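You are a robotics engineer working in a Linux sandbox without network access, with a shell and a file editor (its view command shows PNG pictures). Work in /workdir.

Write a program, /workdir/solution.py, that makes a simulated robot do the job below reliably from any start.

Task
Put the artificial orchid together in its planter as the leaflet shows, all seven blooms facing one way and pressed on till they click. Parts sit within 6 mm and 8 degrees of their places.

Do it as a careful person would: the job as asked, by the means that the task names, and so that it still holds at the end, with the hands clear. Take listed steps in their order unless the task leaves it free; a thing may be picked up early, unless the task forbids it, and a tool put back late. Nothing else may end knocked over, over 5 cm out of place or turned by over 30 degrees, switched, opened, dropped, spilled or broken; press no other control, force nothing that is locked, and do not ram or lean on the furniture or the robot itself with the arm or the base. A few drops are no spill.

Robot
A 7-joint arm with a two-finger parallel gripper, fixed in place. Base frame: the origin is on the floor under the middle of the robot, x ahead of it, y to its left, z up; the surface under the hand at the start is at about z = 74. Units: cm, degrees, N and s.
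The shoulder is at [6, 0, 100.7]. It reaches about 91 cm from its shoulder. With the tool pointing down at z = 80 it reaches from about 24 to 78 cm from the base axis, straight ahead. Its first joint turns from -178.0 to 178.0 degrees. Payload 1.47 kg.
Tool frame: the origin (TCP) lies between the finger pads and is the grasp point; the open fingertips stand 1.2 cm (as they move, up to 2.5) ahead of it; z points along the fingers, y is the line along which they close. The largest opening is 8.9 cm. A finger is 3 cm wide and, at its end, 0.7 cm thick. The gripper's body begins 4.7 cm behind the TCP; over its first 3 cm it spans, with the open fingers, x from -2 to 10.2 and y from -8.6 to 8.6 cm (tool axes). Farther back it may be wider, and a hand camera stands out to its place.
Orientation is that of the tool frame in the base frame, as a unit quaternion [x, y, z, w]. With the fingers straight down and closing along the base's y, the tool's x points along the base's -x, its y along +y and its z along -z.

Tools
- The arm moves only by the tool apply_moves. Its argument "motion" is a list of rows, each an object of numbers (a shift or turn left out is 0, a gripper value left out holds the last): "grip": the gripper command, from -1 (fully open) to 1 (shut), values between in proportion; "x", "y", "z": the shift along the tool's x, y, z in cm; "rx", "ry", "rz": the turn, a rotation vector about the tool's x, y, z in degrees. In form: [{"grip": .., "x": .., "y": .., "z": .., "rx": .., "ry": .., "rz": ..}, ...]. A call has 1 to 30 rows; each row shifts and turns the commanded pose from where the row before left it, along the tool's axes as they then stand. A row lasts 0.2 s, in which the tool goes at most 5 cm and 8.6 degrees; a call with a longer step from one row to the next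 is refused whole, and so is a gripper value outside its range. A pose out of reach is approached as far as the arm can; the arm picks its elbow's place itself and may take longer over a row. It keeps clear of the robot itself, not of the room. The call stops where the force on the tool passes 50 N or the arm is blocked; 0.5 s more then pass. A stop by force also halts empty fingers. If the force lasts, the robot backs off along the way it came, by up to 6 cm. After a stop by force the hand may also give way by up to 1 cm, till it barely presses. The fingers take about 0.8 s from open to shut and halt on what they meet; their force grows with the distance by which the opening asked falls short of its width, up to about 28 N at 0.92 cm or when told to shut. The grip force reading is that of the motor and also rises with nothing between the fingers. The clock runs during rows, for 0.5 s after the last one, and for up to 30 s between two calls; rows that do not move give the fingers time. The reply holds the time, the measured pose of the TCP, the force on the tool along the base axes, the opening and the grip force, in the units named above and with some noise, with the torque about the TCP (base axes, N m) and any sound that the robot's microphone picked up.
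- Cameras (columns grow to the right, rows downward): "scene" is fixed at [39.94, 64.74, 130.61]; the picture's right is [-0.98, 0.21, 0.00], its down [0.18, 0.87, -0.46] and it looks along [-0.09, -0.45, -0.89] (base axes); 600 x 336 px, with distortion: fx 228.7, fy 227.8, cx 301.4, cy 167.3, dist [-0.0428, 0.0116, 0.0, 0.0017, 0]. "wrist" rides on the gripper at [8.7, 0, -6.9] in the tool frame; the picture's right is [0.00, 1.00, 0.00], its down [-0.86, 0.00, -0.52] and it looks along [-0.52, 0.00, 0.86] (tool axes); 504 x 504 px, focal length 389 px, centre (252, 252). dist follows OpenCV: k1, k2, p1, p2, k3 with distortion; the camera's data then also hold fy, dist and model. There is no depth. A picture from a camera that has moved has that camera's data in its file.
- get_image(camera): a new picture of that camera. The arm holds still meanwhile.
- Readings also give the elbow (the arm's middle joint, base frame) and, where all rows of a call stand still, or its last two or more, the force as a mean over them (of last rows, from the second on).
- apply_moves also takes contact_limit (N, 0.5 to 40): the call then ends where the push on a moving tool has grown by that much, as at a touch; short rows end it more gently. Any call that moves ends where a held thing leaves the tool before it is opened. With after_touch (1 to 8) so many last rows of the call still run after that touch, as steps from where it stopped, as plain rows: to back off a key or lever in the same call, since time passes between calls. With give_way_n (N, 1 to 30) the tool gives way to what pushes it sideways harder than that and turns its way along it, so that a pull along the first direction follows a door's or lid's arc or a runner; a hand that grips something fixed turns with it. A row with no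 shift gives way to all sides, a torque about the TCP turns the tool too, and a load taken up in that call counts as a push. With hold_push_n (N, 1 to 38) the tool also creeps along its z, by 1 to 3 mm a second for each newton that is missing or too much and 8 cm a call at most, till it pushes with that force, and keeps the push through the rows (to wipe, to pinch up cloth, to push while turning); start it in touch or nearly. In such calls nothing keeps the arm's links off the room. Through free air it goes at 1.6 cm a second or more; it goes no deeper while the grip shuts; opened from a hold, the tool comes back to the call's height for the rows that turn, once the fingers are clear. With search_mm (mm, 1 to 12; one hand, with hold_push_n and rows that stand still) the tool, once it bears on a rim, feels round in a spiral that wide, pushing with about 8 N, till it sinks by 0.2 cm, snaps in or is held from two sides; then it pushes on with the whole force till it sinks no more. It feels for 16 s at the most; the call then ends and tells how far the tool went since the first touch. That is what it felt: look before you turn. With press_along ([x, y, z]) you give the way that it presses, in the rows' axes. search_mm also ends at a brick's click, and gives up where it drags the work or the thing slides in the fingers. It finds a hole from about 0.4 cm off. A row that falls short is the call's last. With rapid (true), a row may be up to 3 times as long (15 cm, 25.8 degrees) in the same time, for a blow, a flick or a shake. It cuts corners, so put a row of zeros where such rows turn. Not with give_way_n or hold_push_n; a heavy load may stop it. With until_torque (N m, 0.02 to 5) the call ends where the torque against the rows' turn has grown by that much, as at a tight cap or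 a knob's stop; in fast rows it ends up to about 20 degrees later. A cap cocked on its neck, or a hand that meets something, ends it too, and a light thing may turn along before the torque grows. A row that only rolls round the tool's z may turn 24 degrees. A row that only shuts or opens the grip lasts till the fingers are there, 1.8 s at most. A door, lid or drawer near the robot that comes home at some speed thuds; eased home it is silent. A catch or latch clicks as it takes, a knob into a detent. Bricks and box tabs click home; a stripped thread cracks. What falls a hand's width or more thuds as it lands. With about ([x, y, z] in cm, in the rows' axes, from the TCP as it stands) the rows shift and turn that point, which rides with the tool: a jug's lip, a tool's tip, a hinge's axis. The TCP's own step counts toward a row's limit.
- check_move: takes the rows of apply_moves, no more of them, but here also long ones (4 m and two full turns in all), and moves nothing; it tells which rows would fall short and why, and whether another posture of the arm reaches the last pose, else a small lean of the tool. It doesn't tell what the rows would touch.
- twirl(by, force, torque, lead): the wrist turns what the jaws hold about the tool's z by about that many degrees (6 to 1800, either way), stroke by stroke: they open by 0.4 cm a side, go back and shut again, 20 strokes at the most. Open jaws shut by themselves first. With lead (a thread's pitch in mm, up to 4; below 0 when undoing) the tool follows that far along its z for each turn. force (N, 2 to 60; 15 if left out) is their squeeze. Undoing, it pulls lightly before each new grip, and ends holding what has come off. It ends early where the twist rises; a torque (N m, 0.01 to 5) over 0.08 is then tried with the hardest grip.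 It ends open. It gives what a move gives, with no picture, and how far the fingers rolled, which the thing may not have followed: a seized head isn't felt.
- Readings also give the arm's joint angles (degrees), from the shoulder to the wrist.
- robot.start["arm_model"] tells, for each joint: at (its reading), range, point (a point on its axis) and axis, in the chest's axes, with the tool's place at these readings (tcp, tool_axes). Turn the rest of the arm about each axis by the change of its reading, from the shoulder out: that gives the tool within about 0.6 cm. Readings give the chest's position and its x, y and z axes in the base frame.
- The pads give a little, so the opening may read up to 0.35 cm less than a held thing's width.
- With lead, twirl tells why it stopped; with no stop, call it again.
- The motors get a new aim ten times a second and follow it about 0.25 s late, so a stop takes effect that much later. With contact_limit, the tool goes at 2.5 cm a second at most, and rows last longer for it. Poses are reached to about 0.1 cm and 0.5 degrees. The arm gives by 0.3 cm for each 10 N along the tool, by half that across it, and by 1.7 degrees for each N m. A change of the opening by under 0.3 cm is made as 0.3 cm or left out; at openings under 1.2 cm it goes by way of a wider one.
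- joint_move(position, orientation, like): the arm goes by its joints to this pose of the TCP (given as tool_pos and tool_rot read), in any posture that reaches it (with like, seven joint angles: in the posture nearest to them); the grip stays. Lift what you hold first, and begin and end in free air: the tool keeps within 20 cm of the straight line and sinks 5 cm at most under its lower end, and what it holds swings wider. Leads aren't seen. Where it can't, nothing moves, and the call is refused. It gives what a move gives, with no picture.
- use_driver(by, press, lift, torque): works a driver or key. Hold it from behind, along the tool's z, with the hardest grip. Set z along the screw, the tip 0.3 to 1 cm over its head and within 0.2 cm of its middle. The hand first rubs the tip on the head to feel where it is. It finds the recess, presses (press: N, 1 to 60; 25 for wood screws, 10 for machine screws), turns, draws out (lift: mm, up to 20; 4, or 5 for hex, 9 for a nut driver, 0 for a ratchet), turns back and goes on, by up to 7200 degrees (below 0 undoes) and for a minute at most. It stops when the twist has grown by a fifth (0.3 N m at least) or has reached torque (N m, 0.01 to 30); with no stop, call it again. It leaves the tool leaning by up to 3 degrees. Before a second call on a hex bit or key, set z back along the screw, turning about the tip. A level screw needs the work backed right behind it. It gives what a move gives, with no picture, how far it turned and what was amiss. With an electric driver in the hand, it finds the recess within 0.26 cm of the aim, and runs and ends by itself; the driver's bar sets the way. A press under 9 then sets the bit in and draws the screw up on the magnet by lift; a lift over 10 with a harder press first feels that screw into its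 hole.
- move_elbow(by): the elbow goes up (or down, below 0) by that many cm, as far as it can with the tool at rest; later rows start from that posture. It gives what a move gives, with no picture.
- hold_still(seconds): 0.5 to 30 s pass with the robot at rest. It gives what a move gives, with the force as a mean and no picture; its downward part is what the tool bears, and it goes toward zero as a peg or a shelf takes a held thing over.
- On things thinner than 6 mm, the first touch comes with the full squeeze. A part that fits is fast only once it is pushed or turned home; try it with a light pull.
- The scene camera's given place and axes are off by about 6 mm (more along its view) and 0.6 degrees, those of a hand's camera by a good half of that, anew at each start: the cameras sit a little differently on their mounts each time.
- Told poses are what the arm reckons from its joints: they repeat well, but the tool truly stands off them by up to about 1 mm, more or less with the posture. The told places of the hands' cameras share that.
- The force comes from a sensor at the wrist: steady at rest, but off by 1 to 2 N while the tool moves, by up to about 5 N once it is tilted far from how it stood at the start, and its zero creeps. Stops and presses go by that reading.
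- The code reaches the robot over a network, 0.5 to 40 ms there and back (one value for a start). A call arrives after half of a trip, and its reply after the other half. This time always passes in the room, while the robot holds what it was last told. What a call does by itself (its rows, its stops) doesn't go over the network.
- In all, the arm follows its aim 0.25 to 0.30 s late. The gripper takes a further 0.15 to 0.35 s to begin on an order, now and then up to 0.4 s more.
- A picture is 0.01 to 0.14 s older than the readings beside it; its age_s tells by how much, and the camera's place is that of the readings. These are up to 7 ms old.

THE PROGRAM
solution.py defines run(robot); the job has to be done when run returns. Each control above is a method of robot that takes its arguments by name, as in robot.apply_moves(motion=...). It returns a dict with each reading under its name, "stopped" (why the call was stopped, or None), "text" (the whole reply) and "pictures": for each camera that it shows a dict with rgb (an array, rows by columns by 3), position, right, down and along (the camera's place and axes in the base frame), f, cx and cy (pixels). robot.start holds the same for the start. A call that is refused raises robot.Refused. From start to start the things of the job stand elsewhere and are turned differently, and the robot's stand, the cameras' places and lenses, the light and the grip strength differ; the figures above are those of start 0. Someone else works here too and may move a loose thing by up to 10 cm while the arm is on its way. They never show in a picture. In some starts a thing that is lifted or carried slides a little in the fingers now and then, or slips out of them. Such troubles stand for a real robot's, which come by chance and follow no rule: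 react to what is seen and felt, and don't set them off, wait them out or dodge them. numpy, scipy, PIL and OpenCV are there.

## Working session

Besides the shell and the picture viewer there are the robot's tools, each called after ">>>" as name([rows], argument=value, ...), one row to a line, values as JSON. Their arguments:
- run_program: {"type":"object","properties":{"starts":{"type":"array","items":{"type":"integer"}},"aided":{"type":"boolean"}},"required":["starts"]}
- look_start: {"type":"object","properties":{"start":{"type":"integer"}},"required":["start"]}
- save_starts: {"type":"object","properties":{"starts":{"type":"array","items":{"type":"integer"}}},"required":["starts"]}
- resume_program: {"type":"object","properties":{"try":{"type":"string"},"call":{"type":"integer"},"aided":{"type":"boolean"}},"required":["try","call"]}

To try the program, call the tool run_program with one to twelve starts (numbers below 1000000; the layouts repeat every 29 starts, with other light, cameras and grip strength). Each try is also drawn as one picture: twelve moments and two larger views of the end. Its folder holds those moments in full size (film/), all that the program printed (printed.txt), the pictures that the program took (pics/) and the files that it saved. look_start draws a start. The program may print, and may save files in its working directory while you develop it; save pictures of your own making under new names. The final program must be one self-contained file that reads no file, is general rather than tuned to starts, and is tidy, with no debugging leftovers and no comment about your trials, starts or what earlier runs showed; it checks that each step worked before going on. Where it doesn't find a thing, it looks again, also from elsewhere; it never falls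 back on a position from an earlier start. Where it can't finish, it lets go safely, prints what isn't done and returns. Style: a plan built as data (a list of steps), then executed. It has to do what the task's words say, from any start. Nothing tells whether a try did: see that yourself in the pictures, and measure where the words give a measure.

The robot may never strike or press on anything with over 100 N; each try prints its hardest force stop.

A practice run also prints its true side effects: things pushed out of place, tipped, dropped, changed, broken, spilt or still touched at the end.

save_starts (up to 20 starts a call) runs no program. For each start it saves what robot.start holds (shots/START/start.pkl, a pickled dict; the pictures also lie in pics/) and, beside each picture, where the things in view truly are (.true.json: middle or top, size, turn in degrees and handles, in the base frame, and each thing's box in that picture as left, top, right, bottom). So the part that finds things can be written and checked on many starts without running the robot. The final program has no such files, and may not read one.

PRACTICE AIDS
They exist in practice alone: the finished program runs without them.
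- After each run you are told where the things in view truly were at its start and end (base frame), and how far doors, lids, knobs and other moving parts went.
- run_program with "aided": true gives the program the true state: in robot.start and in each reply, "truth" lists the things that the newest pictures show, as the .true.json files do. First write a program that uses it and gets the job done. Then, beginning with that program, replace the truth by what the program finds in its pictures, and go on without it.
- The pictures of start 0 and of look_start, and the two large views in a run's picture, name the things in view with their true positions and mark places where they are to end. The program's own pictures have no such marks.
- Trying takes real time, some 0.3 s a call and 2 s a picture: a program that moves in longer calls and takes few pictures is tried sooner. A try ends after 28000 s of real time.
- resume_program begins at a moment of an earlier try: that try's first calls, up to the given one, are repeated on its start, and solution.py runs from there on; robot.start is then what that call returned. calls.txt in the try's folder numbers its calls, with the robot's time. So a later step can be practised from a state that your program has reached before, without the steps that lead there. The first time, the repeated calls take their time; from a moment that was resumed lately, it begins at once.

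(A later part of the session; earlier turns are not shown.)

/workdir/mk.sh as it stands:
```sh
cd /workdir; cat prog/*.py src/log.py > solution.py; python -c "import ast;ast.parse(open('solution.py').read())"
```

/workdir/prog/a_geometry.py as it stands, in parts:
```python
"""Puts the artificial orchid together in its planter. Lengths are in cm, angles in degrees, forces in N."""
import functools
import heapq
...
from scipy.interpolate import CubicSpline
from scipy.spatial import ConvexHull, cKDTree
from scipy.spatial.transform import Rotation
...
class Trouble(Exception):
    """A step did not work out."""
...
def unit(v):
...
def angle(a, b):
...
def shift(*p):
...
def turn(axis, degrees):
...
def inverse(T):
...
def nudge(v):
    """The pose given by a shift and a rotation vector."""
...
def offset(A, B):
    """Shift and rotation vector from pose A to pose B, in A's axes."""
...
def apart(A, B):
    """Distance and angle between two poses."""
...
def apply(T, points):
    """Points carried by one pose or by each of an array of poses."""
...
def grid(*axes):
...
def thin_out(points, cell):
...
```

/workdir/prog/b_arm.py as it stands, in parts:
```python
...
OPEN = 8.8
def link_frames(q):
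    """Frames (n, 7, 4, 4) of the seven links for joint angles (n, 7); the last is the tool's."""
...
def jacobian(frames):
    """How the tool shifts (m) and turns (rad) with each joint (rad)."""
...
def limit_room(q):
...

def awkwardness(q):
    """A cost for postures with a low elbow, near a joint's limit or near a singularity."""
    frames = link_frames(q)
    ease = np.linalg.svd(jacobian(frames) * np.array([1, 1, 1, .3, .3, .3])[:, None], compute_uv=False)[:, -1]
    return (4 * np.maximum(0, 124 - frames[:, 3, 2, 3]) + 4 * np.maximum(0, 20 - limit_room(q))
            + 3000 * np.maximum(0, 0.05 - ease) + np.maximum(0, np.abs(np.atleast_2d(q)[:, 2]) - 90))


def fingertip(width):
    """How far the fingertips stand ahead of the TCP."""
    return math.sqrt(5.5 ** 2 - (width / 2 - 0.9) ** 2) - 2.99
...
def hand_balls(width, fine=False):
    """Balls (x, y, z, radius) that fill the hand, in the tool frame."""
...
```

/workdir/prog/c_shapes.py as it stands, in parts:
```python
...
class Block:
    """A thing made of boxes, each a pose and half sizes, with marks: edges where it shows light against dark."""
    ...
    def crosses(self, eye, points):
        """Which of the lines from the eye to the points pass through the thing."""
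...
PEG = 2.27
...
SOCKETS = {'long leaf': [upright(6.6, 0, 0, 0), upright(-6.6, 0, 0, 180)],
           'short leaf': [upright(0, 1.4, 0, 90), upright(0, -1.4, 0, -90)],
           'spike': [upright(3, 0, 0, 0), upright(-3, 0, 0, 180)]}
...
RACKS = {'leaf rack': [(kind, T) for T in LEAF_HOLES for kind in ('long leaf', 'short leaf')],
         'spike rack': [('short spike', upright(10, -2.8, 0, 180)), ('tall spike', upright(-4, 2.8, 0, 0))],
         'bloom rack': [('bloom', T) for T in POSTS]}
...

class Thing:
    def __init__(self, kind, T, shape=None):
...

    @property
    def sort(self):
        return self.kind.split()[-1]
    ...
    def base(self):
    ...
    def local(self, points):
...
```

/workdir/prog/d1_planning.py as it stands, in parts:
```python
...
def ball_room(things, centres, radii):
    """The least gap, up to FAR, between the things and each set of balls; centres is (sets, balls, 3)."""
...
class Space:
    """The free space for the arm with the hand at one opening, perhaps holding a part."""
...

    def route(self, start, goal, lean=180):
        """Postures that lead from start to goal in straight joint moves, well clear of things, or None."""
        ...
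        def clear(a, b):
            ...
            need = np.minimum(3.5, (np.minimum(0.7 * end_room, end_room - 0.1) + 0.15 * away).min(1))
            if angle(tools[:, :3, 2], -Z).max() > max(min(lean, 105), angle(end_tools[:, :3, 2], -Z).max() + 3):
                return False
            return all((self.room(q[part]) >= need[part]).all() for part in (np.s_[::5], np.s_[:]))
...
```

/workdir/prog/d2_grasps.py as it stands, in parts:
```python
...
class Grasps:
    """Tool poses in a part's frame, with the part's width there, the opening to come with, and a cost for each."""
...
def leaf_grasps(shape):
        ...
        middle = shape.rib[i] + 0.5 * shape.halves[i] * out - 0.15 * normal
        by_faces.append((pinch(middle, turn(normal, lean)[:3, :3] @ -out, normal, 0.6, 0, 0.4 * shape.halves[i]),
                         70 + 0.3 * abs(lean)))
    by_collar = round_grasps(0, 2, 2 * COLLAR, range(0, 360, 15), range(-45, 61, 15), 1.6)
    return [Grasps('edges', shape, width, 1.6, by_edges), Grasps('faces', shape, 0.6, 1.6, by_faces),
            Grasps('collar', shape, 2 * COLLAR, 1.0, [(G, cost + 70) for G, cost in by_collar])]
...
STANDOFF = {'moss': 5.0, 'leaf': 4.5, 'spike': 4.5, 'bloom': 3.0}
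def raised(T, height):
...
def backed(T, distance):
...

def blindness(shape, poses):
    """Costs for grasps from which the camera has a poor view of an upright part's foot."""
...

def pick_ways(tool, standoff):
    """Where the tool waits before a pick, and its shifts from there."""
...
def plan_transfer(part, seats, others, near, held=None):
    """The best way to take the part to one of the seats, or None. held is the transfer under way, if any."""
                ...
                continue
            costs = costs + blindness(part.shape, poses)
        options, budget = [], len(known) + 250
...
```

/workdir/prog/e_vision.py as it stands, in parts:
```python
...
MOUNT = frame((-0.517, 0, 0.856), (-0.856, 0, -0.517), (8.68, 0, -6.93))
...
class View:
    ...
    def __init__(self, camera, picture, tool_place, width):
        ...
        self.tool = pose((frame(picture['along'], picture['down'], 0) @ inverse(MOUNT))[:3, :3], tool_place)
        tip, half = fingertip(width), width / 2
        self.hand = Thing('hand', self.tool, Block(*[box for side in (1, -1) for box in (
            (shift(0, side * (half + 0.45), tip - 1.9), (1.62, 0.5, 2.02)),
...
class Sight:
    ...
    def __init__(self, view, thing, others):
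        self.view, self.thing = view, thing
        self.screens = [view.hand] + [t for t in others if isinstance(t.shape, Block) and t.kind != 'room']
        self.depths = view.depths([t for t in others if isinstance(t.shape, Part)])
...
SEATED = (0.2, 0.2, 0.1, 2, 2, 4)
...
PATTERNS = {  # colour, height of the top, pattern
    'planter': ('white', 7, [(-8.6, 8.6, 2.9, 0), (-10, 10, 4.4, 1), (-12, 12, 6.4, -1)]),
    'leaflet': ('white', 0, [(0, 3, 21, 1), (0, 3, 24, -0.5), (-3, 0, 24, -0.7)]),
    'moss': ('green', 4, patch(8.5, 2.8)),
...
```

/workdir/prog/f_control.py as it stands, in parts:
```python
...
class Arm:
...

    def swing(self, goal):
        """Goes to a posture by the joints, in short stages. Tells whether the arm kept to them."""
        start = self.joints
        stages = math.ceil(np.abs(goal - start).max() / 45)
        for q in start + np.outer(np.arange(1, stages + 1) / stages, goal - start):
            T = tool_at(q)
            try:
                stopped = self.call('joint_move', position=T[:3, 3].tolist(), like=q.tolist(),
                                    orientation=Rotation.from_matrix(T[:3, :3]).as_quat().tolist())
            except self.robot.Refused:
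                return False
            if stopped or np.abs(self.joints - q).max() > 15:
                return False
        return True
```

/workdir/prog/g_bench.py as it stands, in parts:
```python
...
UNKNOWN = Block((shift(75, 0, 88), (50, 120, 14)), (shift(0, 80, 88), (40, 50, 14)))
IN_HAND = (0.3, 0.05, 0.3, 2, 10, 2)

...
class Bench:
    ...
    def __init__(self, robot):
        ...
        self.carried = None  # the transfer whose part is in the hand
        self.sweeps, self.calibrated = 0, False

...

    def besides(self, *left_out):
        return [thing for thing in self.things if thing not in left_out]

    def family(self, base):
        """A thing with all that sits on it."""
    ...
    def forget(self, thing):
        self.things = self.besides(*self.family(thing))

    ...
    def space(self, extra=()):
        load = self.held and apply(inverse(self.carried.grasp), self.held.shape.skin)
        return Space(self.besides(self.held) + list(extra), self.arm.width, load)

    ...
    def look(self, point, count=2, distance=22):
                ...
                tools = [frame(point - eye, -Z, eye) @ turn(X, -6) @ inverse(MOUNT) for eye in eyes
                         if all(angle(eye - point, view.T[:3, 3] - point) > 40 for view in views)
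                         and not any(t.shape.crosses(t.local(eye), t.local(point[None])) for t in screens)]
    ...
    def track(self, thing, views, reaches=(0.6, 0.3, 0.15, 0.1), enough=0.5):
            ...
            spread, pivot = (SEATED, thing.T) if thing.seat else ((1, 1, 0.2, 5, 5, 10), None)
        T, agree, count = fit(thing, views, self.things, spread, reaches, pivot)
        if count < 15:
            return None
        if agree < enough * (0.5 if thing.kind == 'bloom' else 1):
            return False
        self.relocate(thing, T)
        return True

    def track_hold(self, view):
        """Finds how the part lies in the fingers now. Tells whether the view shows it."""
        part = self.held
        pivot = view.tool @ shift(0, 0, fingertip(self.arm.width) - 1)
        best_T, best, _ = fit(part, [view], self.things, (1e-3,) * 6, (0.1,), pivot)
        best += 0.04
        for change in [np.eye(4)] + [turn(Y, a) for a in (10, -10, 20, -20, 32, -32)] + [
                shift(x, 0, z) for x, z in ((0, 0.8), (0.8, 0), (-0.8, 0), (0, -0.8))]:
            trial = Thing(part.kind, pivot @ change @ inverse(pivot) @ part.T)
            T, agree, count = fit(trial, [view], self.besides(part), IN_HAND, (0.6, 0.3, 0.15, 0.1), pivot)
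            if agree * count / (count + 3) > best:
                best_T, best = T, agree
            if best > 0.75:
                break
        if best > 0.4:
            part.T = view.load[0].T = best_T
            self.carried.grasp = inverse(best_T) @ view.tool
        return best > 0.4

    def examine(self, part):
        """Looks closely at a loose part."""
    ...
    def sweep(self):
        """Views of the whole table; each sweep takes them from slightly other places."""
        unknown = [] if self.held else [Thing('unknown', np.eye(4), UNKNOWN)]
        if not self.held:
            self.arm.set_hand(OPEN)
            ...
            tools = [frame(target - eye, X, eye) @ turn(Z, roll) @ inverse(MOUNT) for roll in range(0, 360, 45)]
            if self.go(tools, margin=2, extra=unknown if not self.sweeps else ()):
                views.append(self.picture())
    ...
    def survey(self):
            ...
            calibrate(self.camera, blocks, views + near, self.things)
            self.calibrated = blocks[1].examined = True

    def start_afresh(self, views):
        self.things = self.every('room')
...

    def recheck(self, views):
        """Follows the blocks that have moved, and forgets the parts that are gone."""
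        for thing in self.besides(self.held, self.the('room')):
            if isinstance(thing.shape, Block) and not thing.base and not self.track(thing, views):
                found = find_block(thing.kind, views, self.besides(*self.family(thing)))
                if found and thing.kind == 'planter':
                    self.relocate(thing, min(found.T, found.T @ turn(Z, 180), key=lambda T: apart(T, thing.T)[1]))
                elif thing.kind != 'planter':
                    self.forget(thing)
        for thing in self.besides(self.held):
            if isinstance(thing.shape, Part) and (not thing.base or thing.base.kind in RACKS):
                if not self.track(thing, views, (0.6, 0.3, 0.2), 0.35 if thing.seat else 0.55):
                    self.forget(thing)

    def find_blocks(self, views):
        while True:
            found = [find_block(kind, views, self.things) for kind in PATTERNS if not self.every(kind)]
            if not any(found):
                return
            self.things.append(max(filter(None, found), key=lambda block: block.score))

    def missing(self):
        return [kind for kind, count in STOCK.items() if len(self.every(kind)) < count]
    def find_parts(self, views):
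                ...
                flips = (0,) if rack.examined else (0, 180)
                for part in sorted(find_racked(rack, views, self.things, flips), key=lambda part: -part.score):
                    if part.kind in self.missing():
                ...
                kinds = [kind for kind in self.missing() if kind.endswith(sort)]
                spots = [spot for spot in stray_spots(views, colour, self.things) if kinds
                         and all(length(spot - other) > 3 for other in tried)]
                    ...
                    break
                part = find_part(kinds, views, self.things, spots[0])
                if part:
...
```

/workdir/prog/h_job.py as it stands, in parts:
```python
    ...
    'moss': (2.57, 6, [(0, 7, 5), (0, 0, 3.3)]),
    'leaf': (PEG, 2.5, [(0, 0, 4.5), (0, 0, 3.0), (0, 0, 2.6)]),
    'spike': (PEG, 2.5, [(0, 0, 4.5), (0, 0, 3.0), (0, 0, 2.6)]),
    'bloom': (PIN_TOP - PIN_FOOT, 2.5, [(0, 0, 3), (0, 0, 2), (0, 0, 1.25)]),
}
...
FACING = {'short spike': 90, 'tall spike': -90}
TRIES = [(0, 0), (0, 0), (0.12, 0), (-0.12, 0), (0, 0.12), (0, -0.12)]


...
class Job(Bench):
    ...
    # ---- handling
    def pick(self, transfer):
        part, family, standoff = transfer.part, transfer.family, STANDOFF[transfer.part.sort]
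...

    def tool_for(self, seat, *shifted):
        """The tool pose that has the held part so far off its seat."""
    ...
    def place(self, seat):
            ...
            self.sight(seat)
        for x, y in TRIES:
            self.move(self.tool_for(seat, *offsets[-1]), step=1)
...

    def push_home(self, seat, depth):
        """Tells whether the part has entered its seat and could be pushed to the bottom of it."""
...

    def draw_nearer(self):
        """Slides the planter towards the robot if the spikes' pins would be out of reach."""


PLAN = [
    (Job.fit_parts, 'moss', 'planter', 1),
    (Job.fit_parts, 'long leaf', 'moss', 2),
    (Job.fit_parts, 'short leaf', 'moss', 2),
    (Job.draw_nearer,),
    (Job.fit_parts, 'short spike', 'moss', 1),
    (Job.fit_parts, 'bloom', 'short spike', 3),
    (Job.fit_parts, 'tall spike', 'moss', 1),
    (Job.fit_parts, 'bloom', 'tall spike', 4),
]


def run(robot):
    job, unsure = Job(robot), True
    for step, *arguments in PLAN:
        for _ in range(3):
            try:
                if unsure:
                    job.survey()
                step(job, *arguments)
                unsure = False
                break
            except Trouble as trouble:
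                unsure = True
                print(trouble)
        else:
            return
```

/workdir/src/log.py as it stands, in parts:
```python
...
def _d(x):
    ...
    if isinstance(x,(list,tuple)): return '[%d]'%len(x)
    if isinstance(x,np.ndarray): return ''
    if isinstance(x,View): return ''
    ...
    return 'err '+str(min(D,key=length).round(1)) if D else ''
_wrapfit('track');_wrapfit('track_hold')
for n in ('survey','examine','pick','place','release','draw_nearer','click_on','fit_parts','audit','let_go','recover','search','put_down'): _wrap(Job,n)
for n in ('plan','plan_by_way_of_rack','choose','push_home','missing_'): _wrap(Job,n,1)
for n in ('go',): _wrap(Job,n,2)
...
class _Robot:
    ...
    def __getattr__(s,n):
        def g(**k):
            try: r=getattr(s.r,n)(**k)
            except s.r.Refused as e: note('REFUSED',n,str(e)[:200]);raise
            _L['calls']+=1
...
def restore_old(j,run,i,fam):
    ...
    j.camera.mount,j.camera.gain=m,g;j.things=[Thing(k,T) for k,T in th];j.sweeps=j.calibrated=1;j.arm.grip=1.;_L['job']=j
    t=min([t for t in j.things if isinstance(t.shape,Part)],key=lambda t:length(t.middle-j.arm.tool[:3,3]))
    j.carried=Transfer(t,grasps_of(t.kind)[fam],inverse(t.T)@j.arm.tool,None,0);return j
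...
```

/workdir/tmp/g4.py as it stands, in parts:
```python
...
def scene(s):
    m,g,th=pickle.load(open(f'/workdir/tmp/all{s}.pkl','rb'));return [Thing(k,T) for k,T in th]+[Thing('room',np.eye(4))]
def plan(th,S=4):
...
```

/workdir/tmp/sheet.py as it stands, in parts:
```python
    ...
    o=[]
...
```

>>> resume_program(try="runs/027_start35", call=118, aided=true)

```text
start 35: the program ran to its end; ended at 211 s after 42 calls; force stops 0; side effects: orchid leaf2 is still touched; picture: runs/029_start35/film.png
truly, at the start (base frame, cm): stone planter middle [47.6, 7.5, 77.5], turned 62.0 degrees; moss block middle [32.8, 9.2, 76.0], turned -97.0 degrees; long leaf middle [67.8, 32.7, 75.3], turned -12.0 degrees; long leaf middle [47.7, 34.2, 78.7], turned 81.0 degrees; short leaf middle [28.3, 43.3, 75.2], turned 104.0 degrees; short leaf middle [31.3, 19.9, 75.2], turned -152.0 degrees; short flower spike middle [50.1, -19.2, 82.7], turned -101.0 degrees; tall flower spike middle [55.7, -19.9, 86.7], turned -101.0 degrees; orchid bloom middle [38.8, -11.5, 78.5], turned -90.0 degrees; orchid bloom middle [38.8, -18.3, 78.5], turned -90.0 degrees; orchid bloom middle [38.9, -25.1, 78.5], turned -90.0 degrees; orchid bloom middle [38.9, -31.9, 78.5], turned -90.0 degrees; orchid bloom middle [32.0, -14.9, 78.5], turned -90.0 degrees; orchid bloom middle [32.1, -21.7, 78.5], turned -90.0 degrees; orchid bloom middle [32.1, -28.5, 78.5], turned -90.0 degrees; bloom peg block middle [35.3, -21.7, 75.9], turned -90.0 degrees
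truly, at the end (base frame, cm): stone planter middle [47.6, 7.5, 77.5], turned 62.0 degrees; moss block middle [47.6, 7.5, 80.4], turned 63.0 degrees; long leaf middle [67.8, 32.7, 75.3], turned -12.0 degrees; long leaf middle [41.8, -3.5, 87.6], turned -117.0 degrees; short leaf middle [28.3, 43.3, 75.2], turned 104.0 degrees; short leaf middle [31.3, 19.9, 75.2], turned -152.0 degrees; short flower spike middle [50.1, -19.2, 82.7], turned -101.0 degrees; tall flower spike middle [55.7, -19.9, 86.7], turned -101.0 degrees; orchid bloom middle [38.8, -11.5, 78.5], turned -90.0 degrees; orchid bloom middle [38.8, -18.3, 78.5], turned -90.0 degrees; orchid bloom middle [38.9, -25.1, 78.5], turned -90.0 degrees; orchid bloom middle [38.9, -31.9, 78.5], turned -90.0 degrees; orchid bloom middle [32.0, -14.9, 78.5], turned -90.0 degrees; orchid bloom middle [32.1, -21.7, 78.5], turned -90.0 degrees; orchid bloom middle [32.1, -28.5, 78.5], turned -90.0 degrees; spike block middle [53.2, -17.9, 75.5], turned -101.0 degrees
goal [ 0.05  0.01 -0.84 -0.18  0.02  0.2 ]
    [ 0.02  0.03  0.    0.27  0.16 -0.31] [ 0.02  0.03 -0.01  0.27  0.16 -0.31]
    [ 0.03  0.02 -0.01 -0.24  0.12  0.2 ] [ 0.03  0.02  0.   -0.24  0.12  0.2 ]
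    [ 0.03  0.02  0.   -0.24  0.12  0.2 ] [ 0.03  0.02 -0.01 -0.24  0.12  0.2 ]
goal [ 0.03  0.13 -1.01 -0.24  0.12  0.2 ]
    [-0.03 -0.12 -0.01  0.31 -0.35 -0.31] [-0.04 -0.11 -0.03  0.31 -0.35 -0.31]
    [-0.05 -0.02 -0.01  0.27  0.16  0.2 ] [-0.05 -0.01 -0.02  0.27  0.16  0.2 ]
    [ 0.04  0.05  0.09 -0.24  0.12 -0.31] [ 0.03  0.05  0.09 -0.24  0.12 -0.31]
goal [-0.12 -0.13  1.09 -0.24  0.12 -0.31]
    [ 0.01  0.03 -0.04 -0.16 -0.24  0.2 ] [ 0.01  0.03 -0.03 -0.16 -0.24  0.2 ]
    [ 0.01  0.03 -0.03 -0.16 -0.24  0.2 ] [ 0.01  0.03 -0.03 -0.16 -0.24  0.2 ]
    [-0.05 -0.07  0.07  0.15  0.35 -0.31] [-0.04 -0.06  0.08  0.15  0.35 -0.31]
goal [ 0.02  0.32 -0.92  0.15  0.35 -0.31]
    [ 0.06 -0.   -0.01  0.35 -0.19  0.2 ] [ 0.04 -0.   -0.03  0.45 -0.13  0.2 ]
    [-0.03 -0.01 -0.03 -0.21  0.27  0.2 ] [-0.03 -0.01 -0.04 -0.21  0.27  0.2 ]
    [-0.03 -0.    0.07 -0.16 -0.24 -0.31] [-0.03 -0.01  0.07 -0.16 -0.24 -0.31]
goal [ 0.18 -0.57  1.07 -0.16 -0.24 -0.31]
    [ 0.03  0.04 -0.08 -0.03 -0.02  0.1 ] [ 0.03  0.03 -0.07 -0.03 -0.02 -0.05]
    [-0.06  0.02  0.05 -0.03 -0.02 -0.05] [-0.06  0.02  0.05 -0.03 -0.02 -0.05]
    [ 0.04  0.05  0.03 -0.03 -0.02 -0.05] [ 0.04  0.05  0.04 -0.03 -0.02 -0.05]
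0.03 [-0.   -0.    0.01  0.    0.    0.  ]
0.06 [0. 0. 0. 0. 0. 0.]
0.1 [0.15 0.02 0.1  0.   0.   0.  ]
-0.03 [0. 0. 0. 0. 0. 0.]
-0.06 [-0.08  0.05 -0.1   0.    0.    0.  ]
-0.1 [-0.08 -0.08  0.01  0.    0.    0.  ]
0.03 [-0.08  0.07  0.    0.    0.    0.  ]
0.06 [ 0.01 -0.   -0.    0.    0.    0.  ]
0.1 [0.01 0.17 0.   0.   0.   0.  ]
-0.03 [ 0.01 -0.   -0.    0.    0.    0.  ]
-0.06 [ 0.07 -0.07  0.02  0.    0.    0.  ]
-0.1 [-0.08 -0.09  0.02  0.    0.    0.  ]
time_s: 210.9
tool_pos: [41.54, -4.02, 93.29]
tool_rot: [0.853, 0.522, 0.002, 0.002]
force: [0.4, 0.4, -0.2]
wrist_torque: [-0.07, 0.06, 0.0]
gripper_width: 4.97
grasp_force: 27.9
joint angles: [60.4, -40.6, -58.7, 140.2, -37.0, 68.2, -38.6]
elbow: [1.5, -16.99, 124.7]
joints allow a turn about the tool's z of: [240.0, -160.0]
chest position: [-0.0, -0.0, 100.69]
chest axes: [[1.0, 0.0, 0.0], [0.0, 1.0, 0.0], [0.0, 0.0, 1.0]]
```

```bash
cd /workdir; grep -v -E "  plan |push_home|track_hold.*True|fit_parts|choose| move 4" runs/027_start44/log.txt | awk '!(/track/ && /True/ && $1>75 && !/moss True/)' | cut -c1-125 | grep -v "track moss True (\(1.0\|0.9\)" | head -90
```

```text
   0.0  survey
  69.7    #10 track moss True (0.86, 384) [ 0.    0.01 -0.03] [-0.  -0.  -0.2] err [ 0.  0. -0.]
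  69.7   pick <moss[33.3,-5.2,78.0] sides lean 0/0 seat:planter[0.0,0.0,1.4]180 cost 27>
  79.0      shut w 5.59 F [-0.2, 0.5, 0.4]
  83.6   place seat:planter[0.0,0.0,1.4]180
  86.9     REFUSED joint_move it found no way there; nothing moved
  86.9     REFUSED joint_move it found no way there; nothing moved
  86.9     REFUSED joint_move it found no way there; nothing moved
  86.9     REFUSED joint_move it found no way there; nothing moved
  86.9     REFUSED joint_move it found no way there; nothing moved
  86.9    go [2] [2] -> False 
  86.9    TROUBLE the arm cannot bring the moss to its place
  86.9  survey
  86.9    REFUSED joint_move it found no way there; nothing moved
  86.9    REFUSED joint_move it found no way there; nothing moved
  86.9    REFUSED joint_move it found no way there; nothing moved
  86.9    REFUSED joint_move it found no way there; nothing moved
  86.9    REFUSED joint_move it found no way there; nothing moved
  86.9   go [8] -> False 
  86.9    REFUSED joint_move it found no way there; nothing moved
  86.9    REFUSED joint_move it found no way there; nothing moved
  86.9    REFUSED joint_move it found no way there; nothing moved
 109.9    REFUSED joint_move it found no way there; nothing moved
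 109.9    REFUSED joint_move it found no way there; nothing moved
 109.9    REFUSED joint_move it found no way there; nothing moved
 109.9    REFUSED joint_move it found no way there; nothing moved
 109.9    REFUSED joint_move it found no way there; nothing moved
 109.9   go [8] -> False 
 109.9    REFUSED joint_move it found no way there; nothing moved
 109.9    REFUSED joint_move it found no way there; nothing moved
 109.9    REFUSED joint_move it found no way there; nothing moved
 109.9    REFUSED joint_move it found no way there; nothing moved
 109.9    REFUSED joint_move it found no way there; nothing moved
 109.9   go [8] -> False 
 109.9    REFUSED joint_move it found no way there; nothing moved
 109.9    REFUSED joint_move it found no way there; nothing moved
 109.9    REFUSED joint_move it found no way there; nothing moved
 109.9    REFUSED joint_move it found no way there; nothing moved
 116.1   go [8] -> False 
 116.1    REFUSED joint_move it found no way there; nothing moved
 120.5    REFUSED joint_move it found no way there; nothing moved
 129.0    #17 track bloom rack False (0.23, 86) [0. 0. 0.] [0. 0. 0.] 
 129.0    #17 track long leaf False (0.29, 354) [0. 0. 0.] [0. 0. 0.] err [ 0.  -0.   0.2]
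 129.0    #17 track short leaf False (0.35, 276) [0. 0. 0.] [0. 0. 0.] err [ 0.  -0.  -0.1]
 129.0    #17 track short leaf False (0.34, 151) [0. 0. 0.] [0. 0. 0.] err [ 0.1 -0.1  0.1]
 129.0   place seat:planter[0.0,0.0,1.4]180
 157.1      move 6 left [ 0.03 -0.02 -0.14] F [-0.6  0.1 -1.8] w 5.59 
 158.1    release seat:planter[0.0,0.0,1.4]180
 162.6   pick <long leaf[56.2,16.8,77.1] edges lean 2/0 seat:moss[6.6,0.0,0.0]0 cost 7>
 175.2      shut w 4.97 F [-0.1, 0.1, 0.4]
 179.7   place seat:moss[6.6,0.0,0.0]0
 185.0     #24 track moss None (1.0, 14) [0. 0. 0.] [0. 0. 0.] err [ 0.  -0.1  0. ]
 187.2     #25 track moss None (1.0, 7) [0. 0. 0.] [0. 0. 0.] err [ 0.  -0.1  0. ]
 189.2     #26 track moss None (1.0, 6) [0. 0. 0.] [0. 0. 0.] err [ 0.  -0.1  0. ]
 193.1      move 2.5 left [ 0.01  0.04 -0.09] F [-0.2  0.5  0.6] w 4.97 STOP
 194.1    release seat:moss[6.6,0.0,0.0]0
 198.2    TROUBLE no long leaf is to be seen
 198.2  survey
 227.4    examine long leaf[62.3,39.9,75.1]
 248.2     go [5] -> False 
 248.2     go [5] -> False 
 256.5   pick <long leaf[62.2,40.0,75.0] faces lean 10/66 seat:moss[-6.6,0.0,0.0]180 cost 219>
 265.0     #40 track long leaf False (0.0, 239) [0. 0. 0.] [0. 0. 0.] err [4.8 6.3 0.1]
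 265.0    TROUBLE the long leaf is not where it was
 265.0  survey
 296.2    #49 track long leaf False (0.03, 607) [0. 0. 0.] [0. 0. 0.] err [4.8 6.3 0.1]
 296.2    examine long leaf[57.6,33.3,75.1]
 314.6   pick <long leaf[57.6,33.3,75.1] faces lean 9/66 seat:moss[-6.6,0.0,0.0]180 cost 188>
 329.0      shut w 0.91 F [-0.3, 0.1, 0.4]
 333.0   place seat:moss[-6.6,0.0,0.0]180
 351.0      move 2.5 left [-0.05 -0.02 -0.3 ] F [0.6 0.6 0.7] w 0.89 STOP
 352.0    release seat:moss[-6.6,0.0,0.0]180
 356.1    examine short leaf[48.7,36.8,78.3]
 370.4    examine short leaf[28.1,24.7,74.9]
 374.2      REFUSED joint_move it found no way there; nothing moved
 383.1   pick <short leaf[28.0,24.8,74.9] faces lean 27/66 seat:moss[0.0,-1.4,0.0]-90 cost 157>
 398.8      shut w 1.03 F [-0.5, -1.2, 4.9]
 402.9   place seat:moss[0.0,-1.4,0.0]-90
 406.5     REFUSED joint_move it found no way there; nothing moved
 406.5     REFUSED joint_move it found no way there; nothing moved
 406.5     REFUSED joint_move it found no way there; nothing moved
 406.5    go [1] [2] -> False 
 406.5    TROUBLE the arm cannot bring the short leaf to its place
 406.5  survey
 434.3    #73 track bloom False (0.16, 151) [0. 0. 0.] [0. 0. 0.] err [-0.1 -0.1 -0.1]
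 434.3   place seat:moss[0.0,-1.4,0.0]-90
 444.6     #74 track moss True (0.77, 96) [-0.03  0.11  0.01] [ 0.  0. -0.] err [0. 0. 0.]
 447.2     #75 track moss True (0.68, 68) [ 0.   -0.03  0.01] [ 0.  0. -0.] err [0. 0. 0.]
 449.2     #76 track moss True (0.64, 64) [0.01 0.03 0.  ] [-0.   0.   0.2] err [0.  0.1 0. ]
 452.8      move 2.5 left [-0.09  0.02 -0.96] F [-0.3  0.7  0.8] w 1.01 STOP
```

```bash
cd /workdir; grep -n -E " 8[0-9]\.[0-9] s" runs/027_start44/calls.txt | head -12; cat > src/t1.py <<'EOF'
def _run(robot):
    j=restore_old(Job(robot),'027_start44',12,0);a=j.arm
    seat=Seat(j.the('planter'),upright(0,0,MOSS_HEIGHT,180))
    f=a.robot.r.joint_move;n=[0]
    def jm(**k):
        try: r=a.robot.r.joint_move(**k);print('ok',np.round(k['like']),np.round(k['position']),np.round(r['joint angles']));return r
        except a.robot.Refused as e:
            print('no',np.round(k['like']),np.round(k['position']),'from',a.joints.round(),a.tool[:3,3].round());n[0]+=1
            if n[0]==3:
                q0=a.joints
                for fr in (.5,.25,.1):
                    q=q0+(np.array(k['like'])-q0)*fr;T=tool_at(q)
                    try: r=a.robot.r.joint_move(position=T[:3,3].tolist(),like=q.tolist(),orientation=Rotation.from_matrix(T[:3,:3]).as_quat().tolist());print(fr,'ok');break
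                    except a.robot.Refused: print(fr,'no')
                raise Trouble
            raise
    a.robot.joint_move=jm
    try: j.place(seat)
    except Trouble: pass
EOF
sh mk.sh; cat src/t1.py >> solution.py; python -c "
import pickle;print([p[5] for p in pickle.load(open('runs/027_start44/pics.pkl','rb'))[10:14]])"
```

```text
51:51 80.8 s apply_moves
52:52 82.5 s apply_moves
53:53 83.6 s hold_still
54:54 83.6 s get_image
55:55 85.5 s joint_move
56:56 86.9 s joint_move
57:57 89.7 s joint_move
[43, 48, 54, 61]
```

>>> resume_program(try="runs/027_start44", call=54, aided=true)

```text
start 44: the program ran to its end; ended at 84 s after 0 calls; force stops 0; side effects: orchid moss is still touched; picture: runs/030_start44/film.png
truly, at the start (base frame, cm): stone planter middle [57.9, 4.4, 77.5], turned 9.0 degrees; moss block middle [33.3, -5.2, 76.0], turned 97.0 degrees; long leaf middle [56.4, 37.8, 75.3], turned -141.0 degrees; long leaf middle [56.9, 22.8, 78.7], turned 82.0 degrees; short leaf middle [32.2, 23.6, 75.2], turned 9.0 degrees; short leaf middle [47.7, 41.1, 78.2], turned 103.0 degrees; short flower spike middle [58.0, -21.7, 82.7], turned -78.0 degrees; tall flower spike middle [63.4, -20.2, 86.7], turned -78.0 degrees; orchid bloom middle [47.7, -22.2, 78.5], turned -91.0 degrees; orchid bloom middle [47.7, -29.0, 78.5], turned -91.0 degrees; orchid bloom middle [47.6, -35.8, 78.5], turned -91.0 degrees; orchid bloom middle [47.5, -42.6, 78.5], turned -91.0 degrees; orchid bloom middle [40.9, -25.5, 78.5], turned -91.0 degrees; orchid bloom middle [40.8, -32.3, 78.5], turned -91.0 degrees; orchid bloom middle [40.7, -39.1, 78.5], turned -91.0 degrees; leaf block middle [52.7, 19.3, 75.5], turned -98.0 degrees
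truly, at the end (base frame, cm): stone planter middle [57.9, 4.4, 77.5], turned 9.0 degrees; moss block middle [33.3, -5.2, 81.0], turned 97.0 degrees; long leaf middle [56.4, 37.8, 75.3], turned -141.0 degrees; long leaf middle [56.9, 22.8, 78.7], turned 82.0 degrees; short leaf middle [32.2, 23.6, 75.2], turned 9.0 degrees; short flower spike middle [58.0, -21.7, 82.7], turned -78.0 degrees; tall flower spike middle [63.4, -20.2, 86.7], turned -78.0 degrees; orchid bloom middle [47.7, -22.2, 78.5], turned -91.0 degrees; orchid bloom middle [47.7, -29.0, 78.5], turned -91.0 degrees; orchid bloom middle [47.6, -35.8, 78.5], turned -91.0 degrees; orchid bloom middle [47.5, -42.6, 78.5], turned -91.0 degrees; orchid bloom middle [40.9, -25.5, 78.5], turned -91.0 degrees; orchid bloom middle [40.8, -32.3, 78.5], turned -91.0 degrees; orchid bloom middle [40.7, -39.1, 78.5], turned -91.0 degrees; bloom peg block middle [44.1, -32.3, 75.9], turned -91.0 degrees; spike block middle [60.3, -19.2, 75.5], turned -78.0 degrees
```

```bash
cd /workdir; tail -8 runs/030_start44/log.txt | cut -c1-200; python - <<'EOF'
exec(open('/workdir/tmp/lib.py').read())
v,th=picview('027_start44',12)
print(v.reading['joint angles'],v.reading['tool_pos'])
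EOF
```

```text
  83.6  place seat:planter[0.0,0.0,1.4]180
  83.6   go [1] [2] -> False (7s)
  83.6   TROUBLE the arm cannot bring the bloom to its place
  83.6  END cpu 9 0
[93.3, -37.0, -84.4, 140.7, 132.6, -54.3, -54.5] [33.31, -5.23, 84.09]
```

```bash
cd /workdir; sed -i 's/t=min(\[t for t in j.things if isinstance(t.shape,Part)\]/t=min([t for t in j.things if isinstance(t.shape,Part) or t.kind=="moss"]/' src/log.py; sh mk.sh; cat src/t1.py >> solution.py
```

```text
(no output)
```

>>> resume_program(try="runs/027_start44", call=54)

```text
start 44: the program ran to its end; ended at 92 s after 6 calls; force stops 0; side effects: orchid moss is still touched; picture: runs/031_start44/film.png
truly, at the start (base frame, cm): stone planter middle [57.9, 4.4, 77.5], turned 9.0 degrees; moss block middle [33.3, -5.2, 76.0], turned 97.0 degrees; long leaf middle [56.4, 37.8, 75.3], turned -141.0 degrees; long leaf middle [56.9, 22.8, 78.7], turned 82.0 degrees; short leaf middle [32.2, 23.6, 75.2], turned 9.0 degrees; short leaf middle [47.7, 41.1, 78.2], turned 103.0 degrees; short flower spike middle [58.0, -21.7, 82.7], turned -78.0 degrees; tall flower spike middle [63.4, -20.2, 86.7], turned -78.0 degrees; orchid bloom middle [47.7, -22.2, 78.5], turned -91.0 degrees; orchid bloom middle [47.7, -29.0, 78.5], turned -91.0 degrees; orchid bloom middle [47.6, -35.8, 78.5], turned -91.0 degrees; orchid bloom middle [47.5, -42.6, 78.5], turned -91.0 degrees; orchid bloom middle [40.9, -25.5, 78.5], turned -91.0 degrees; orchid bloom middle [40.8, -32.3, 78.5], turned -91.0 degrees; orchid bloom middle [40.7, -39.1, 78.5], turned -91.0 degrees; leaf block middle [52.7, 19.3, 75.5], turned -98.0 degrees
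truly, at the end (base frame, cm): stone planter middle [57.9, 4.4, 77.5], turned 9.0 degrees; moss block middle [63.9, -6.2, 109.5], turned 99.0 degrees; long leaf middle [56.4, 37.8, 75.3], turned -141.0 degrees; long leaf middle [56.9, 22.8, 78.7], turned 82.0 degrees; short leaf middle [32.2, 23.6, 75.2], turned 9.0 degrees; short leaf middle [47.7, 41.1, 78.2], turned 103.0 degrees; short flower spike middle [58.0, -21.7, 82.7], turned -78.0 degrees; tall flower spike middle [63.4, -20.2, 86.7], turned -78.0 degrees; orchid bloom middle [47.7, -22.2, 78.5], turned -91.0 degrees; orchid bloom middle [47.7, -29.0, 78.5], turned -91.0 degrees; orchid bloom middle [47.6, -35.8, 78.5], turned -91.0 degrees; orchid bloom middle [47.5, -42.6, 78.5], turned -91.0 degrees; orchid bloom middle [40.9, -25.5, 78.5], turned -91.0 degrees; orchid bloom middle [40.8, -32.3, 78.5], turned -91.0 degrees; orchid bloom middle [40.7, -39.1, 78.5], turned -91.0 degrees; leaflet middle [82.7, 1.1, 87.3], turned -92.0 degrees
ok [ 83. -40. -62. 124. 145. -79. -62.] [ 33.  -5. 100.] [ 82. -39. -62. 124. 145. -79. -62.]
ok [ 78. -23. -61. 121. 116. -45. -51.] [ 54.  -9. 105.] [ 77. -22. -61. 121. 117. -44. -52.]
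no [ 73.  -7. -60. 118.  86. -11. -39.] [ 67.   1. 113.] from [ 77. -22. -61. 121. 117. -44. -52.] [ 54.  -9. 105.]
no [ 65.  -7. -57. 117.  85. -11. -44.] [ 67.  -5. 115.] from [ 77. -22. -61. 121. 117. -44. -52.] [ 54.  -9. 105.]
no [ 71.  -8. -57. 118.  85. -11. -38.] [ 67.   1. 114.] from [ 77. -22. -61. 121. 117. -44. -52.] [ 54.  -9. 105.]
0.5 ok
```

```bash
cd /workdir; python - <<'EOF'
def sub(p,a,b,n=1):
    s=open(p).read();assert a in s,(p,a);open(p,'w').write(s.replace(a,b) if n==0 else s.replace(a,b,n))
def between(p,a,b,new):
    s=open(p).read();i=s.index(a);j=s.index(b,i) if b else len(s);open(p,'w').write(s[:i]+new+s[j:])
open('tmp/ed.py','w').write('''
def sub(p,a,b,n=1):
    p=_f(p);s=open(p).read();assert a in s,(p,a);open(p,'w').write(s.replace(a,b) if n==0 else s.replace(a,b,n))
def cut(p,a,b,new):
    p=_f(p);s=open(p).read();i=s.index(a);j=s.index(b,i) if b else len(s);open(p,'w').write(s[:i]+new+s[j:])
def _f(p):
    import glob
    return p if '/' in p else glob.glob('/workdir/prog/'+p+'*')[0]
''')
exec(open('tmp/ed.py').read())
cut('f','    def swing',None,'''    def swing(self, goal):
        """Goes to a posture by the joints, in short stages. Tells whether the arm kept to them."""
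        start, done = self.joints, 0
        stage = 1 / math.ceil(np.abs(goal - start).max() / 45 + 1e-6)
        while done < 0.999:
            for share in (1, 1.4, 0.6, 1.8, 0.3):
                ahead = min(1, done + share * stage)
                q = start + ahead * (goal - start)
                T = tool_at(q)
                with contextlib.suppress(self.robot.Refused):
                    self.call('joint_move', position=T[:3, 3].tolist(), like=q.tolist(),
                              orientation=Rotation.from_matrix(T[:3, :3]).as_quat().tolist())
                    break
            else:
                return False
            if self.reading['stopped'] or np.abs(self.joints - q).max() > 15:
                return False
            done = ahead
        return True
''')
sub('a','import functools','import contextlib\nimport functools')
cut('b','def awkwardness','def fingertip','''def awkwardness(q):
    """A cost for postures that are twisted, have a low elbow, or are near a joint's limit or a singularity."""
    frames = link_frames(q)
    ease = np.linalg.svd(jacobian(frames) * np.array([1, 1, 1, .3, .3, .3])[:, None], compute_uv=False)[:, -1]
    twist = np.maximum(0, np.abs(np.atleast_2d(q)[:, [2, 4]]) - (50, 80)).sum(1)
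    return (4 * np.maximum(0, 124 - frames[:, 3, 2, 3]) + 4 * np.maximum(0, 20 - limit_room(q))
            + 3000 * np.maximum(0, 0.05 - ease) + twist)


''')
sub('d1','def route(self, start, goal, lean=180):','def route(self, start, goal):')
sub('d1',"""            if angle(tools[:, :3, 2], -Z).max() > max(min(lean, 105), angle(end_tools[:, :3, 2], -Z).max() + 3):
""","""            if angle(tools[:, :3, 2], -Z).max() > angle(end_tools[:, :3, 2], -Z).max() + 35:
""")
cut('d2','def blindness','def pick_ways','''def blindness(shape, poses, width):
    """Costs for grasps from which the camera has a poor view of an upright part's foot."""
    cameras, foot = poses @ MOUNT, shape.low[2] * Z
    eyes, sights = cameras[:, :3, 3], cameras[:, :3, 2]
    lines = eyes[:, None] - (eyes - 4 * unit(eyes))[:, None] * np.linspace(0, 1, 30)[:, None]
    behind_part = shape.distance(lines.reshape(-1, 3)).reshape(len(eyes), 30).min(1) < 0.25
    behind_fingers = finger_boxes(width).crosses(MOUNT[:3, 3], np.einsum('nji,nj->ni', poses[:, :3, :3], foot - poses[:, :3, 3]))
    return (30 * behind_part + 50 * behind_fingers + np.maximum(0, angle(sights, -Z) - 40)
            + 3 * np.maximum(0, angle(sights, foot - eyes) - 25))


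''')
sub('d2','blindness(part.shape, poses)','blindness(part.shape, poses, family.width)')
sub('d2',"normal, 0.6, 0, 0.4","normal, 0.9, 0, 0.4")
sub('d2',"Grasps('faces', shape, 0.6, 1.6, by_faces)","Grasps('faces', shape, 0.9, 1.3, by_faces)")
sub('d2',"70 + 0.3 * abs(lean)","70 + 0.6 * abs(lean)")
cut('e',"        tip, half = fingertip(width), width / 2\n        self.hand","    @property\n    def T(","        self.hand = Thing('hand', self.tool, finger_boxes(width))\n\n")
sub('c','class Thing:','''def finger_boxes(width):
    """The fingers as the hand's camera sees them."""
    tip, half = fingertip(width), width / 2
    return Block(*[box for side in (1, -1) for box in (
        (shift(0, side * (half + 0.45), tip - 1.9), (1.62, 0.5, 2.02)),
        (shift(0, side * (half + 1.0), tip - 2.6), (1.2, 0.7, 1.7)),
        (shift(0, side * (half + 2.1), tip - 6), (1.8, 2.2, 2.4)))])


class Thing:''')
sub('e',"""        self.view, self.thing = view, thing
        self.screens""","""        self.view, self.thing, others = view, thing, others + view.load
        self.screens""")
# bench
sub('g',"""    def besides(self, *left_out):
        return [thing for thing in self.things if thing not in left_out]
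""","""    def besides(self, *left_out):
        \"\"\"The things on the table, but for these.\"\"\"
        return [thing for thing in self.things if thing not in left_out and thing is not self.held]
""")
sub('g',"self.things = self.besides(*self.family(thing))","self.things = [other for other in self.things if other not in self.family(thing)]")
sub('g',"Space(self.besides(self.held) + list(extra)","Space(self.besides() + list(extra)")
sub('g',"fit(thing, views, self.things, spread, reaches, pivot)\n        if count < 15:","fit(thing, views, self.besides(), spread, reaches, pivot)\n        if count < 6:")
sub('g',"""        if agree < enough * (0.5 if thing.kind == 'bloom' else 1):
            return False
""","""        if agree < enough * (0.5 if thing.kind == 'bloom' else 1):
            return False if count > 15 else None
""")
sub('g',"> 40 for view in views)","> 28 for view in views)")
cut('g','    def track_hold','    def examine','''    def track_hold(self, view):
        """Finds how the part lies in the fingers now. Tells whether the view shows it."""
        part, view.load = self.held, []
        pivot = view.tool @ shift(0, 0, fingertip(self.arm.width) - 1)
        best_T, best, _ = fit(part, [view], self.besides(), (1e-3,) * 6, (0.1,), pivot)
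        best += 0.02
        for change in SLIPS:
            trial = Thing(part.kind, pivot @ change @ inverse(pivot) @ part.T)
            for reaches in ((0.8, 0.5, 0.3), (0.3, 0.15, 0.1)):
                trial.T, agree, count = fit(trial, [view], self.besides(), IN_HAND, reaches, pivot)
            if agree * count / (count + 3) > best:
                best_T, best = trial.T, agree
            if best > 0.8:
                break
        if best > 0.4:
            part.T, self.carried.grasp = best_T, inverse(best_T) @ view.tool
        view.load = [Thing(part.kind, part.T)]
        return best > 0.4

''')
sub('g',"IN_HAND = (0.3, 0.05, 0.3, 2, 10, 2)","""IN_HAND = (0.3, 0.1, 0.3, 4, 10, 4)
SLIPS = ([turn(Y, a) for a in (0, 10, -10, 20, -20, 32, -32)] + [shift(0.8 * way) for way in (Z, X, -X, -Z)]
         + [turn(axis, a) for axis in (X, Z) for a in (10, -10)])""")
sub('g',"        unknown = [] if self.held else [Thing('unknown', np.eye(4), UNKNOWN)]\n","        unknown = [] if self.calibrated else [Thing('unknown', np.eye(4), UNKNOWN)]\n")
sub('g',"extra=unknown if not self.sweeps else ())","extra=unknown)")
cut('g','    def recheck','    def missing','''    def recheck(self, views):
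        """Follows the blocks that have moved, and forgets the parts that are gone."""
        for thing in self.besides(self.the('room')):
            if isinstance(thing.shape, Block) and not thing.base and not self.track(thing, views):
                found = find_block(thing.kind, views, self.besides(*self.family(thing)))
                if found:
                    self.relocate(thing, min(found.T, found.T @ turn(Z, 180), key=lambda T: apart(T, thing.T)[1]))
        for thing in self.besides():
            if isinstance(thing.shape, Part) and (not thing.base or thing.failures):
                if self.track(thing, views, (0.6, 0.3, 0.2), 0.35 if thing.seat else 0.55) is False:
                    self.forget(thing)

    def find_blocks(self, views):
        while True:
            found = [find_block(kind, views, self.besides()) for kind in PATTERNS if not self.every(kind)]
            if not any(found):
                return
            self.things.append(max(filter(None, found), key=lambda block: block.score))

''')
sub('g',"find_racked(rack, views, self.things, flips)","find_racked(rack, views, self.besides(), flips)")
sub('g',"stray_spots(views, colour, self.things)","stray_spots(views, colour, self.besides())")
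sub('g',"find_part(kinds, views, self.things, spots[0])","find_part(kinds, views, self.besides(), spots[0])")
sub('g',"""            self.calibrated = blocks[1].examined = True
""","""            self.calibrated = blocks[1].examined = True
            self.ground = Delaunay(np.concatenate([apply(t.T, t.shape.hull)[:, :2] for t in self.things[1:] if not t.base]))
""")
sub('g',"self.sweeps, self.calibrated = 0, False","self.ground = None  # an area that is known to be table\n        self.sweeps, self.calibrated = 0, False")
sub('a',"ConvexHull, cKDTree","ConvexHull, Delaunay, cKDTree")
# job
cut('h',"        for x, y in TRIES:","    def push_home",'''        for _ in range(6):
            self.move(self.tool_for(seat, *offsets[-1]), step=1)
            self.sight(seat)
            self.move(self.tool_for(seat, 0, 0, offsets[-1][2] - 0.1), step=0.3)
            self.move(self.tool_for(seat, 0, 0, -0.1), step=0.3, contact_limit=touch)
            if offset(seat.T, part.T)[2] > depth - 0.35:
                self.feel_for_hole(touch)
            if self.push_home(seat, depth):
                return self.release(seat)
            self.move(raised(self.arm.tool, offsets[-1][2] - offset(seat.T, part.T)[2]), step=0.5)
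        self.move(raised(self.arm.tool, 2), step=1)
        raise Trouble(f'the {part.kind} does not go into its place')

    def feel_for_hole(self, push):
        self.arm.call('apply_moves', motion=[{'grip': self.arm.grip}] * 3, hold_push_n=push, search_mm=3,
                      press_along=(-self.arm.tool[2, :3]).tolist())
        self.check_grip()

''')
sub('h',"TRIES = [(0, 0), (0, 0), (0.12, 0), (-0.12, 0), (0, 0.12), (0, -0.12)]\n","")
sub('h',"(PEG, 2.5,","(PEG, 2,",0);sub('h',"PIN_FOOT, 2.5,","PIN_FOOT, 2,")
cut('h','    def draw_nearer','PLAN = [','''    def draw_nearer(self):
        """Slides the planter towards the robot, by its moss, if the spikes' pins would be out of reach."""
        moss, planter = self.the('moss'), self.the('planter')
        if self.held or any(thing.sort == 'spike' for thing in self.family(moss)):
            return
        goal = self.better_place(moss, self.family(planter))
        transfer = goal is not None and plan_transfer(moss, [Seat(moss, np.eye(4))], self.besides(moss), self.arm.joints)
        if transfer:
            self.take(transfer)
            self.move(goal @ transfer.grasp, step=0.6, give_way_n=25)
            self.relocate(moss, self.arm.tool @ inverse(transfer.grasp))
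            self.arm.set_hand(transfer.family.opening)
            self.move(backed(self.arm.tool, STANDOFF['moss']), step=1)
            if not self.track(moss, [self.picture()]):
                raise Trouble('the planter did not follow the hand')

    def better_place(self, moss, movers):
        """A pose of the moss that strains the arm less, and to which the planter has a free way, or None."""
        def cost(goal):
            distance, twist = apart(moss.T, goal)
            return 4 * min(strain(goal, 0), strain(goal, 1)) + distance + 0.2 * twist
        points = thin_out(np.concatenate([moss.local(apply(thing.T, thing.shape.skin)) for thing in movers]), 1.0)
        others = self.besides(self.the('room'), *movers)
        goals = [shift(x, y, 0) @ moss.T @ turn(Z, yaw * math.hypot(x, y))
                 for x, y, yaw in grid(range(-24, 25, 2), range(-24, 25, 2), (0, -1, 1))]
        hand = hand_balls(OPEN)
        for goal in sorted(goals, key=cost):
            if cost(goal) > cost(moss.T) - 5:
                return None
            way = np.array(between(moss.T, goal, 8))
            room = ball_room(others, apply(way, points), np.zeros(len(points)))
            if room.min() > 1.2 and room[-1] > 2.5 and self.ground.find_simplex(goal[:2, 3]) >= 0:
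                return goal


''')
sub('h',"        hand = hand_balls(OPEN)\n","")
sub('h',"step=0.6, give_way_n=25)","step=0.6)")
cut('h',"    def pick(self","    def tool_for",'''    def take(self, transfer):
        """Shuts the fingers on the part where it stands."""
        part, family, standoff = transfer.part, transfer.family, STANDOFF[transfer.part.sort]
        part.failures += 1
        self.arm.set_hand(family.opening)
        start, ways = pick_ways(part.T @ transfer.grasp, standoff)
        if not self.go([start], ways):
            raise Trouble(f'the arm cannot get to the {part.kind}')
        view, part.examined = self.picture(), False
        if part.base and part.base.kind in RACKS:
            self.track(part.base, [view])
        if self.track(part, [view]) is False:
            raise Trouble(f'the {part.kind} is not where it was')
        tool = part.T @ transfer.grasp
        self.move(backed(tool, 0.8 * standoff), step=1, rest=0)
        if self.move(tool, step=0.5, contact_limit=4) and apart(self.arm.tool, tool)[0] > 0.4:
            self.move(backed(tool, standoff), step=1)
            raise Trouble(f'the fingers met something beside the {part.kind}')
        self.arm.set_hand(0)
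        if not max(0.15, family.width - 0.6) < self.arm.width < family.width + 0.6:
            self.arm.set_hand(family.opening)
            self.move(backed(tool, standoff), step=1)
            raise Trouble(f'the fingers did not close on the {part.kind}')
        x, _, z, _, lean, _ = offset(tool, self.arm.tool)
        transfer.grasp = transfer.grasp @ nudge([x, 0, z, 0, lean, 0])
        part.failures = 0

    def pick(self, transfer):
        self.take(transfer)
        self.carried, transfer.part.seat = transfer, None
        self.move(raised(self.arm.tool, STANDOFF[transfer.part.sort]), step=1)
        self.track_hold(self.picture())

''')
sub('h',"    (Job.fit_parts, 'long leaf'","    (Job.draw_nearer,),\n    (Job.fit_parts, 'long leaf'")
sub('/workdir/src/log.py',"note('REFUSED',n,str(e)[:200]);raise","note('REFUSED',n,str(e)[:30],np.round(k.get('like',0)));raise")
sub('/workdir/src/log.py',"_wrapfit('track');","""_feel=Job.feel_for_hole
def _feel2(s,*a):
    t=s.arm.reading['time_s'];_feel(s,*a);note('  feel %.0fs'%(s.arm.reading['time_s']-t),[l.split(': ',1)[1][:40] for l in s.arm.reading['text'].split('\\n') if l.startswith(('the tool went','stopped'))])
Job.feel_for_hole=_feel2
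_rel=Job.release
def _rel2(s,seat): note('  SEATED',s.held.kind,s.carried.family.name,seat.base.kind,offset(seat.T,s.held.T).round(2));return _rel(s,seat)
Job.release=_rel2
_wrapfit('track');""")
sub('/workdir/src/log.py',"'plan_by_way_of_rack','choose','push_home','missing_'","'plan_by_way_of_rack','choose','push_home','better_place'")
sub('/workdir/src/log.py',"if isinstance(x,np.ndarray): return ''","if isinstance(x,np.ndarray): return str(x[:3,3].round(1)) if x.shape==(4,4) else ''")
EOF
sh mk.sh; python - <<'EOF'
exec(open('/workdir/tmp/lib.py').read())
class R: start={'joint angles':[15,2,0,108,0,69,-130.],'gripper_width':8}
for s in (30,32,37,39,43,49,56,44,51,52,31):
    m,g,th=pickle.load(open(f'/workdir/tmp/all{s}.pkl','rb'));j=Job(R);j.things+=[Thing(k,T) for k,T in th];t0=time.time()
    j.ground=Delaunay(np.concatenate([apply(t.T,t.shape.hull)[:,:2] for t in j.things[1:]]))
    moss,pl=j.the('moss'),j.the('planter');moss.seat=j.seats('moss',pl)[0];moss.T=moss.seat.T;out=[]
    st=lambda T:round(min(strain(T,0),strain(T,1)),1)
    for k in (0,1):
        g=j.better_place(moss,j.family(pl));out.append((st(moss.T),None if g is None else (st(g),np.round(apart(moss.T,g)).tolist(),_t.cost.round() if (_t:=plan_transfer(moss,[Seat(moss,np.eye(4))],j.besides(moss),j.arm.joints)) else None)))
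        if g is not None: j.relocate(moss,g)
        for kind in ('long leaf','short leaf'):
            for t,T in zip(j.every(kind),SOCKETS[kind]): t.seat=Seat(moss,T);t.T=t.seat.T
    print(s,str(out).replace('np.float64',''),round(time.time()-t0))
EOF
```

```text
Traceback (most recent call last):
  File "<stdin>", line 9, in <module>
  File "/workdir/prog/d2_grasps.py", line 170, in plan_transfer
    costs = costs + blindness(part.shape, poses, family.width)
                    ~~~~~~~~~^^^^^^^^^^^^^^^^^^^^^^^^^^^^^^^^^
  File "/workdir/prog/d2_grasps.py", line 121, in blindness
    cameras, foot = poses @ MOUNT, shape.low[2] * Z
                                   ^^^^^^^^^
AttributeError: 'Block' object has no attribute 'low'
```

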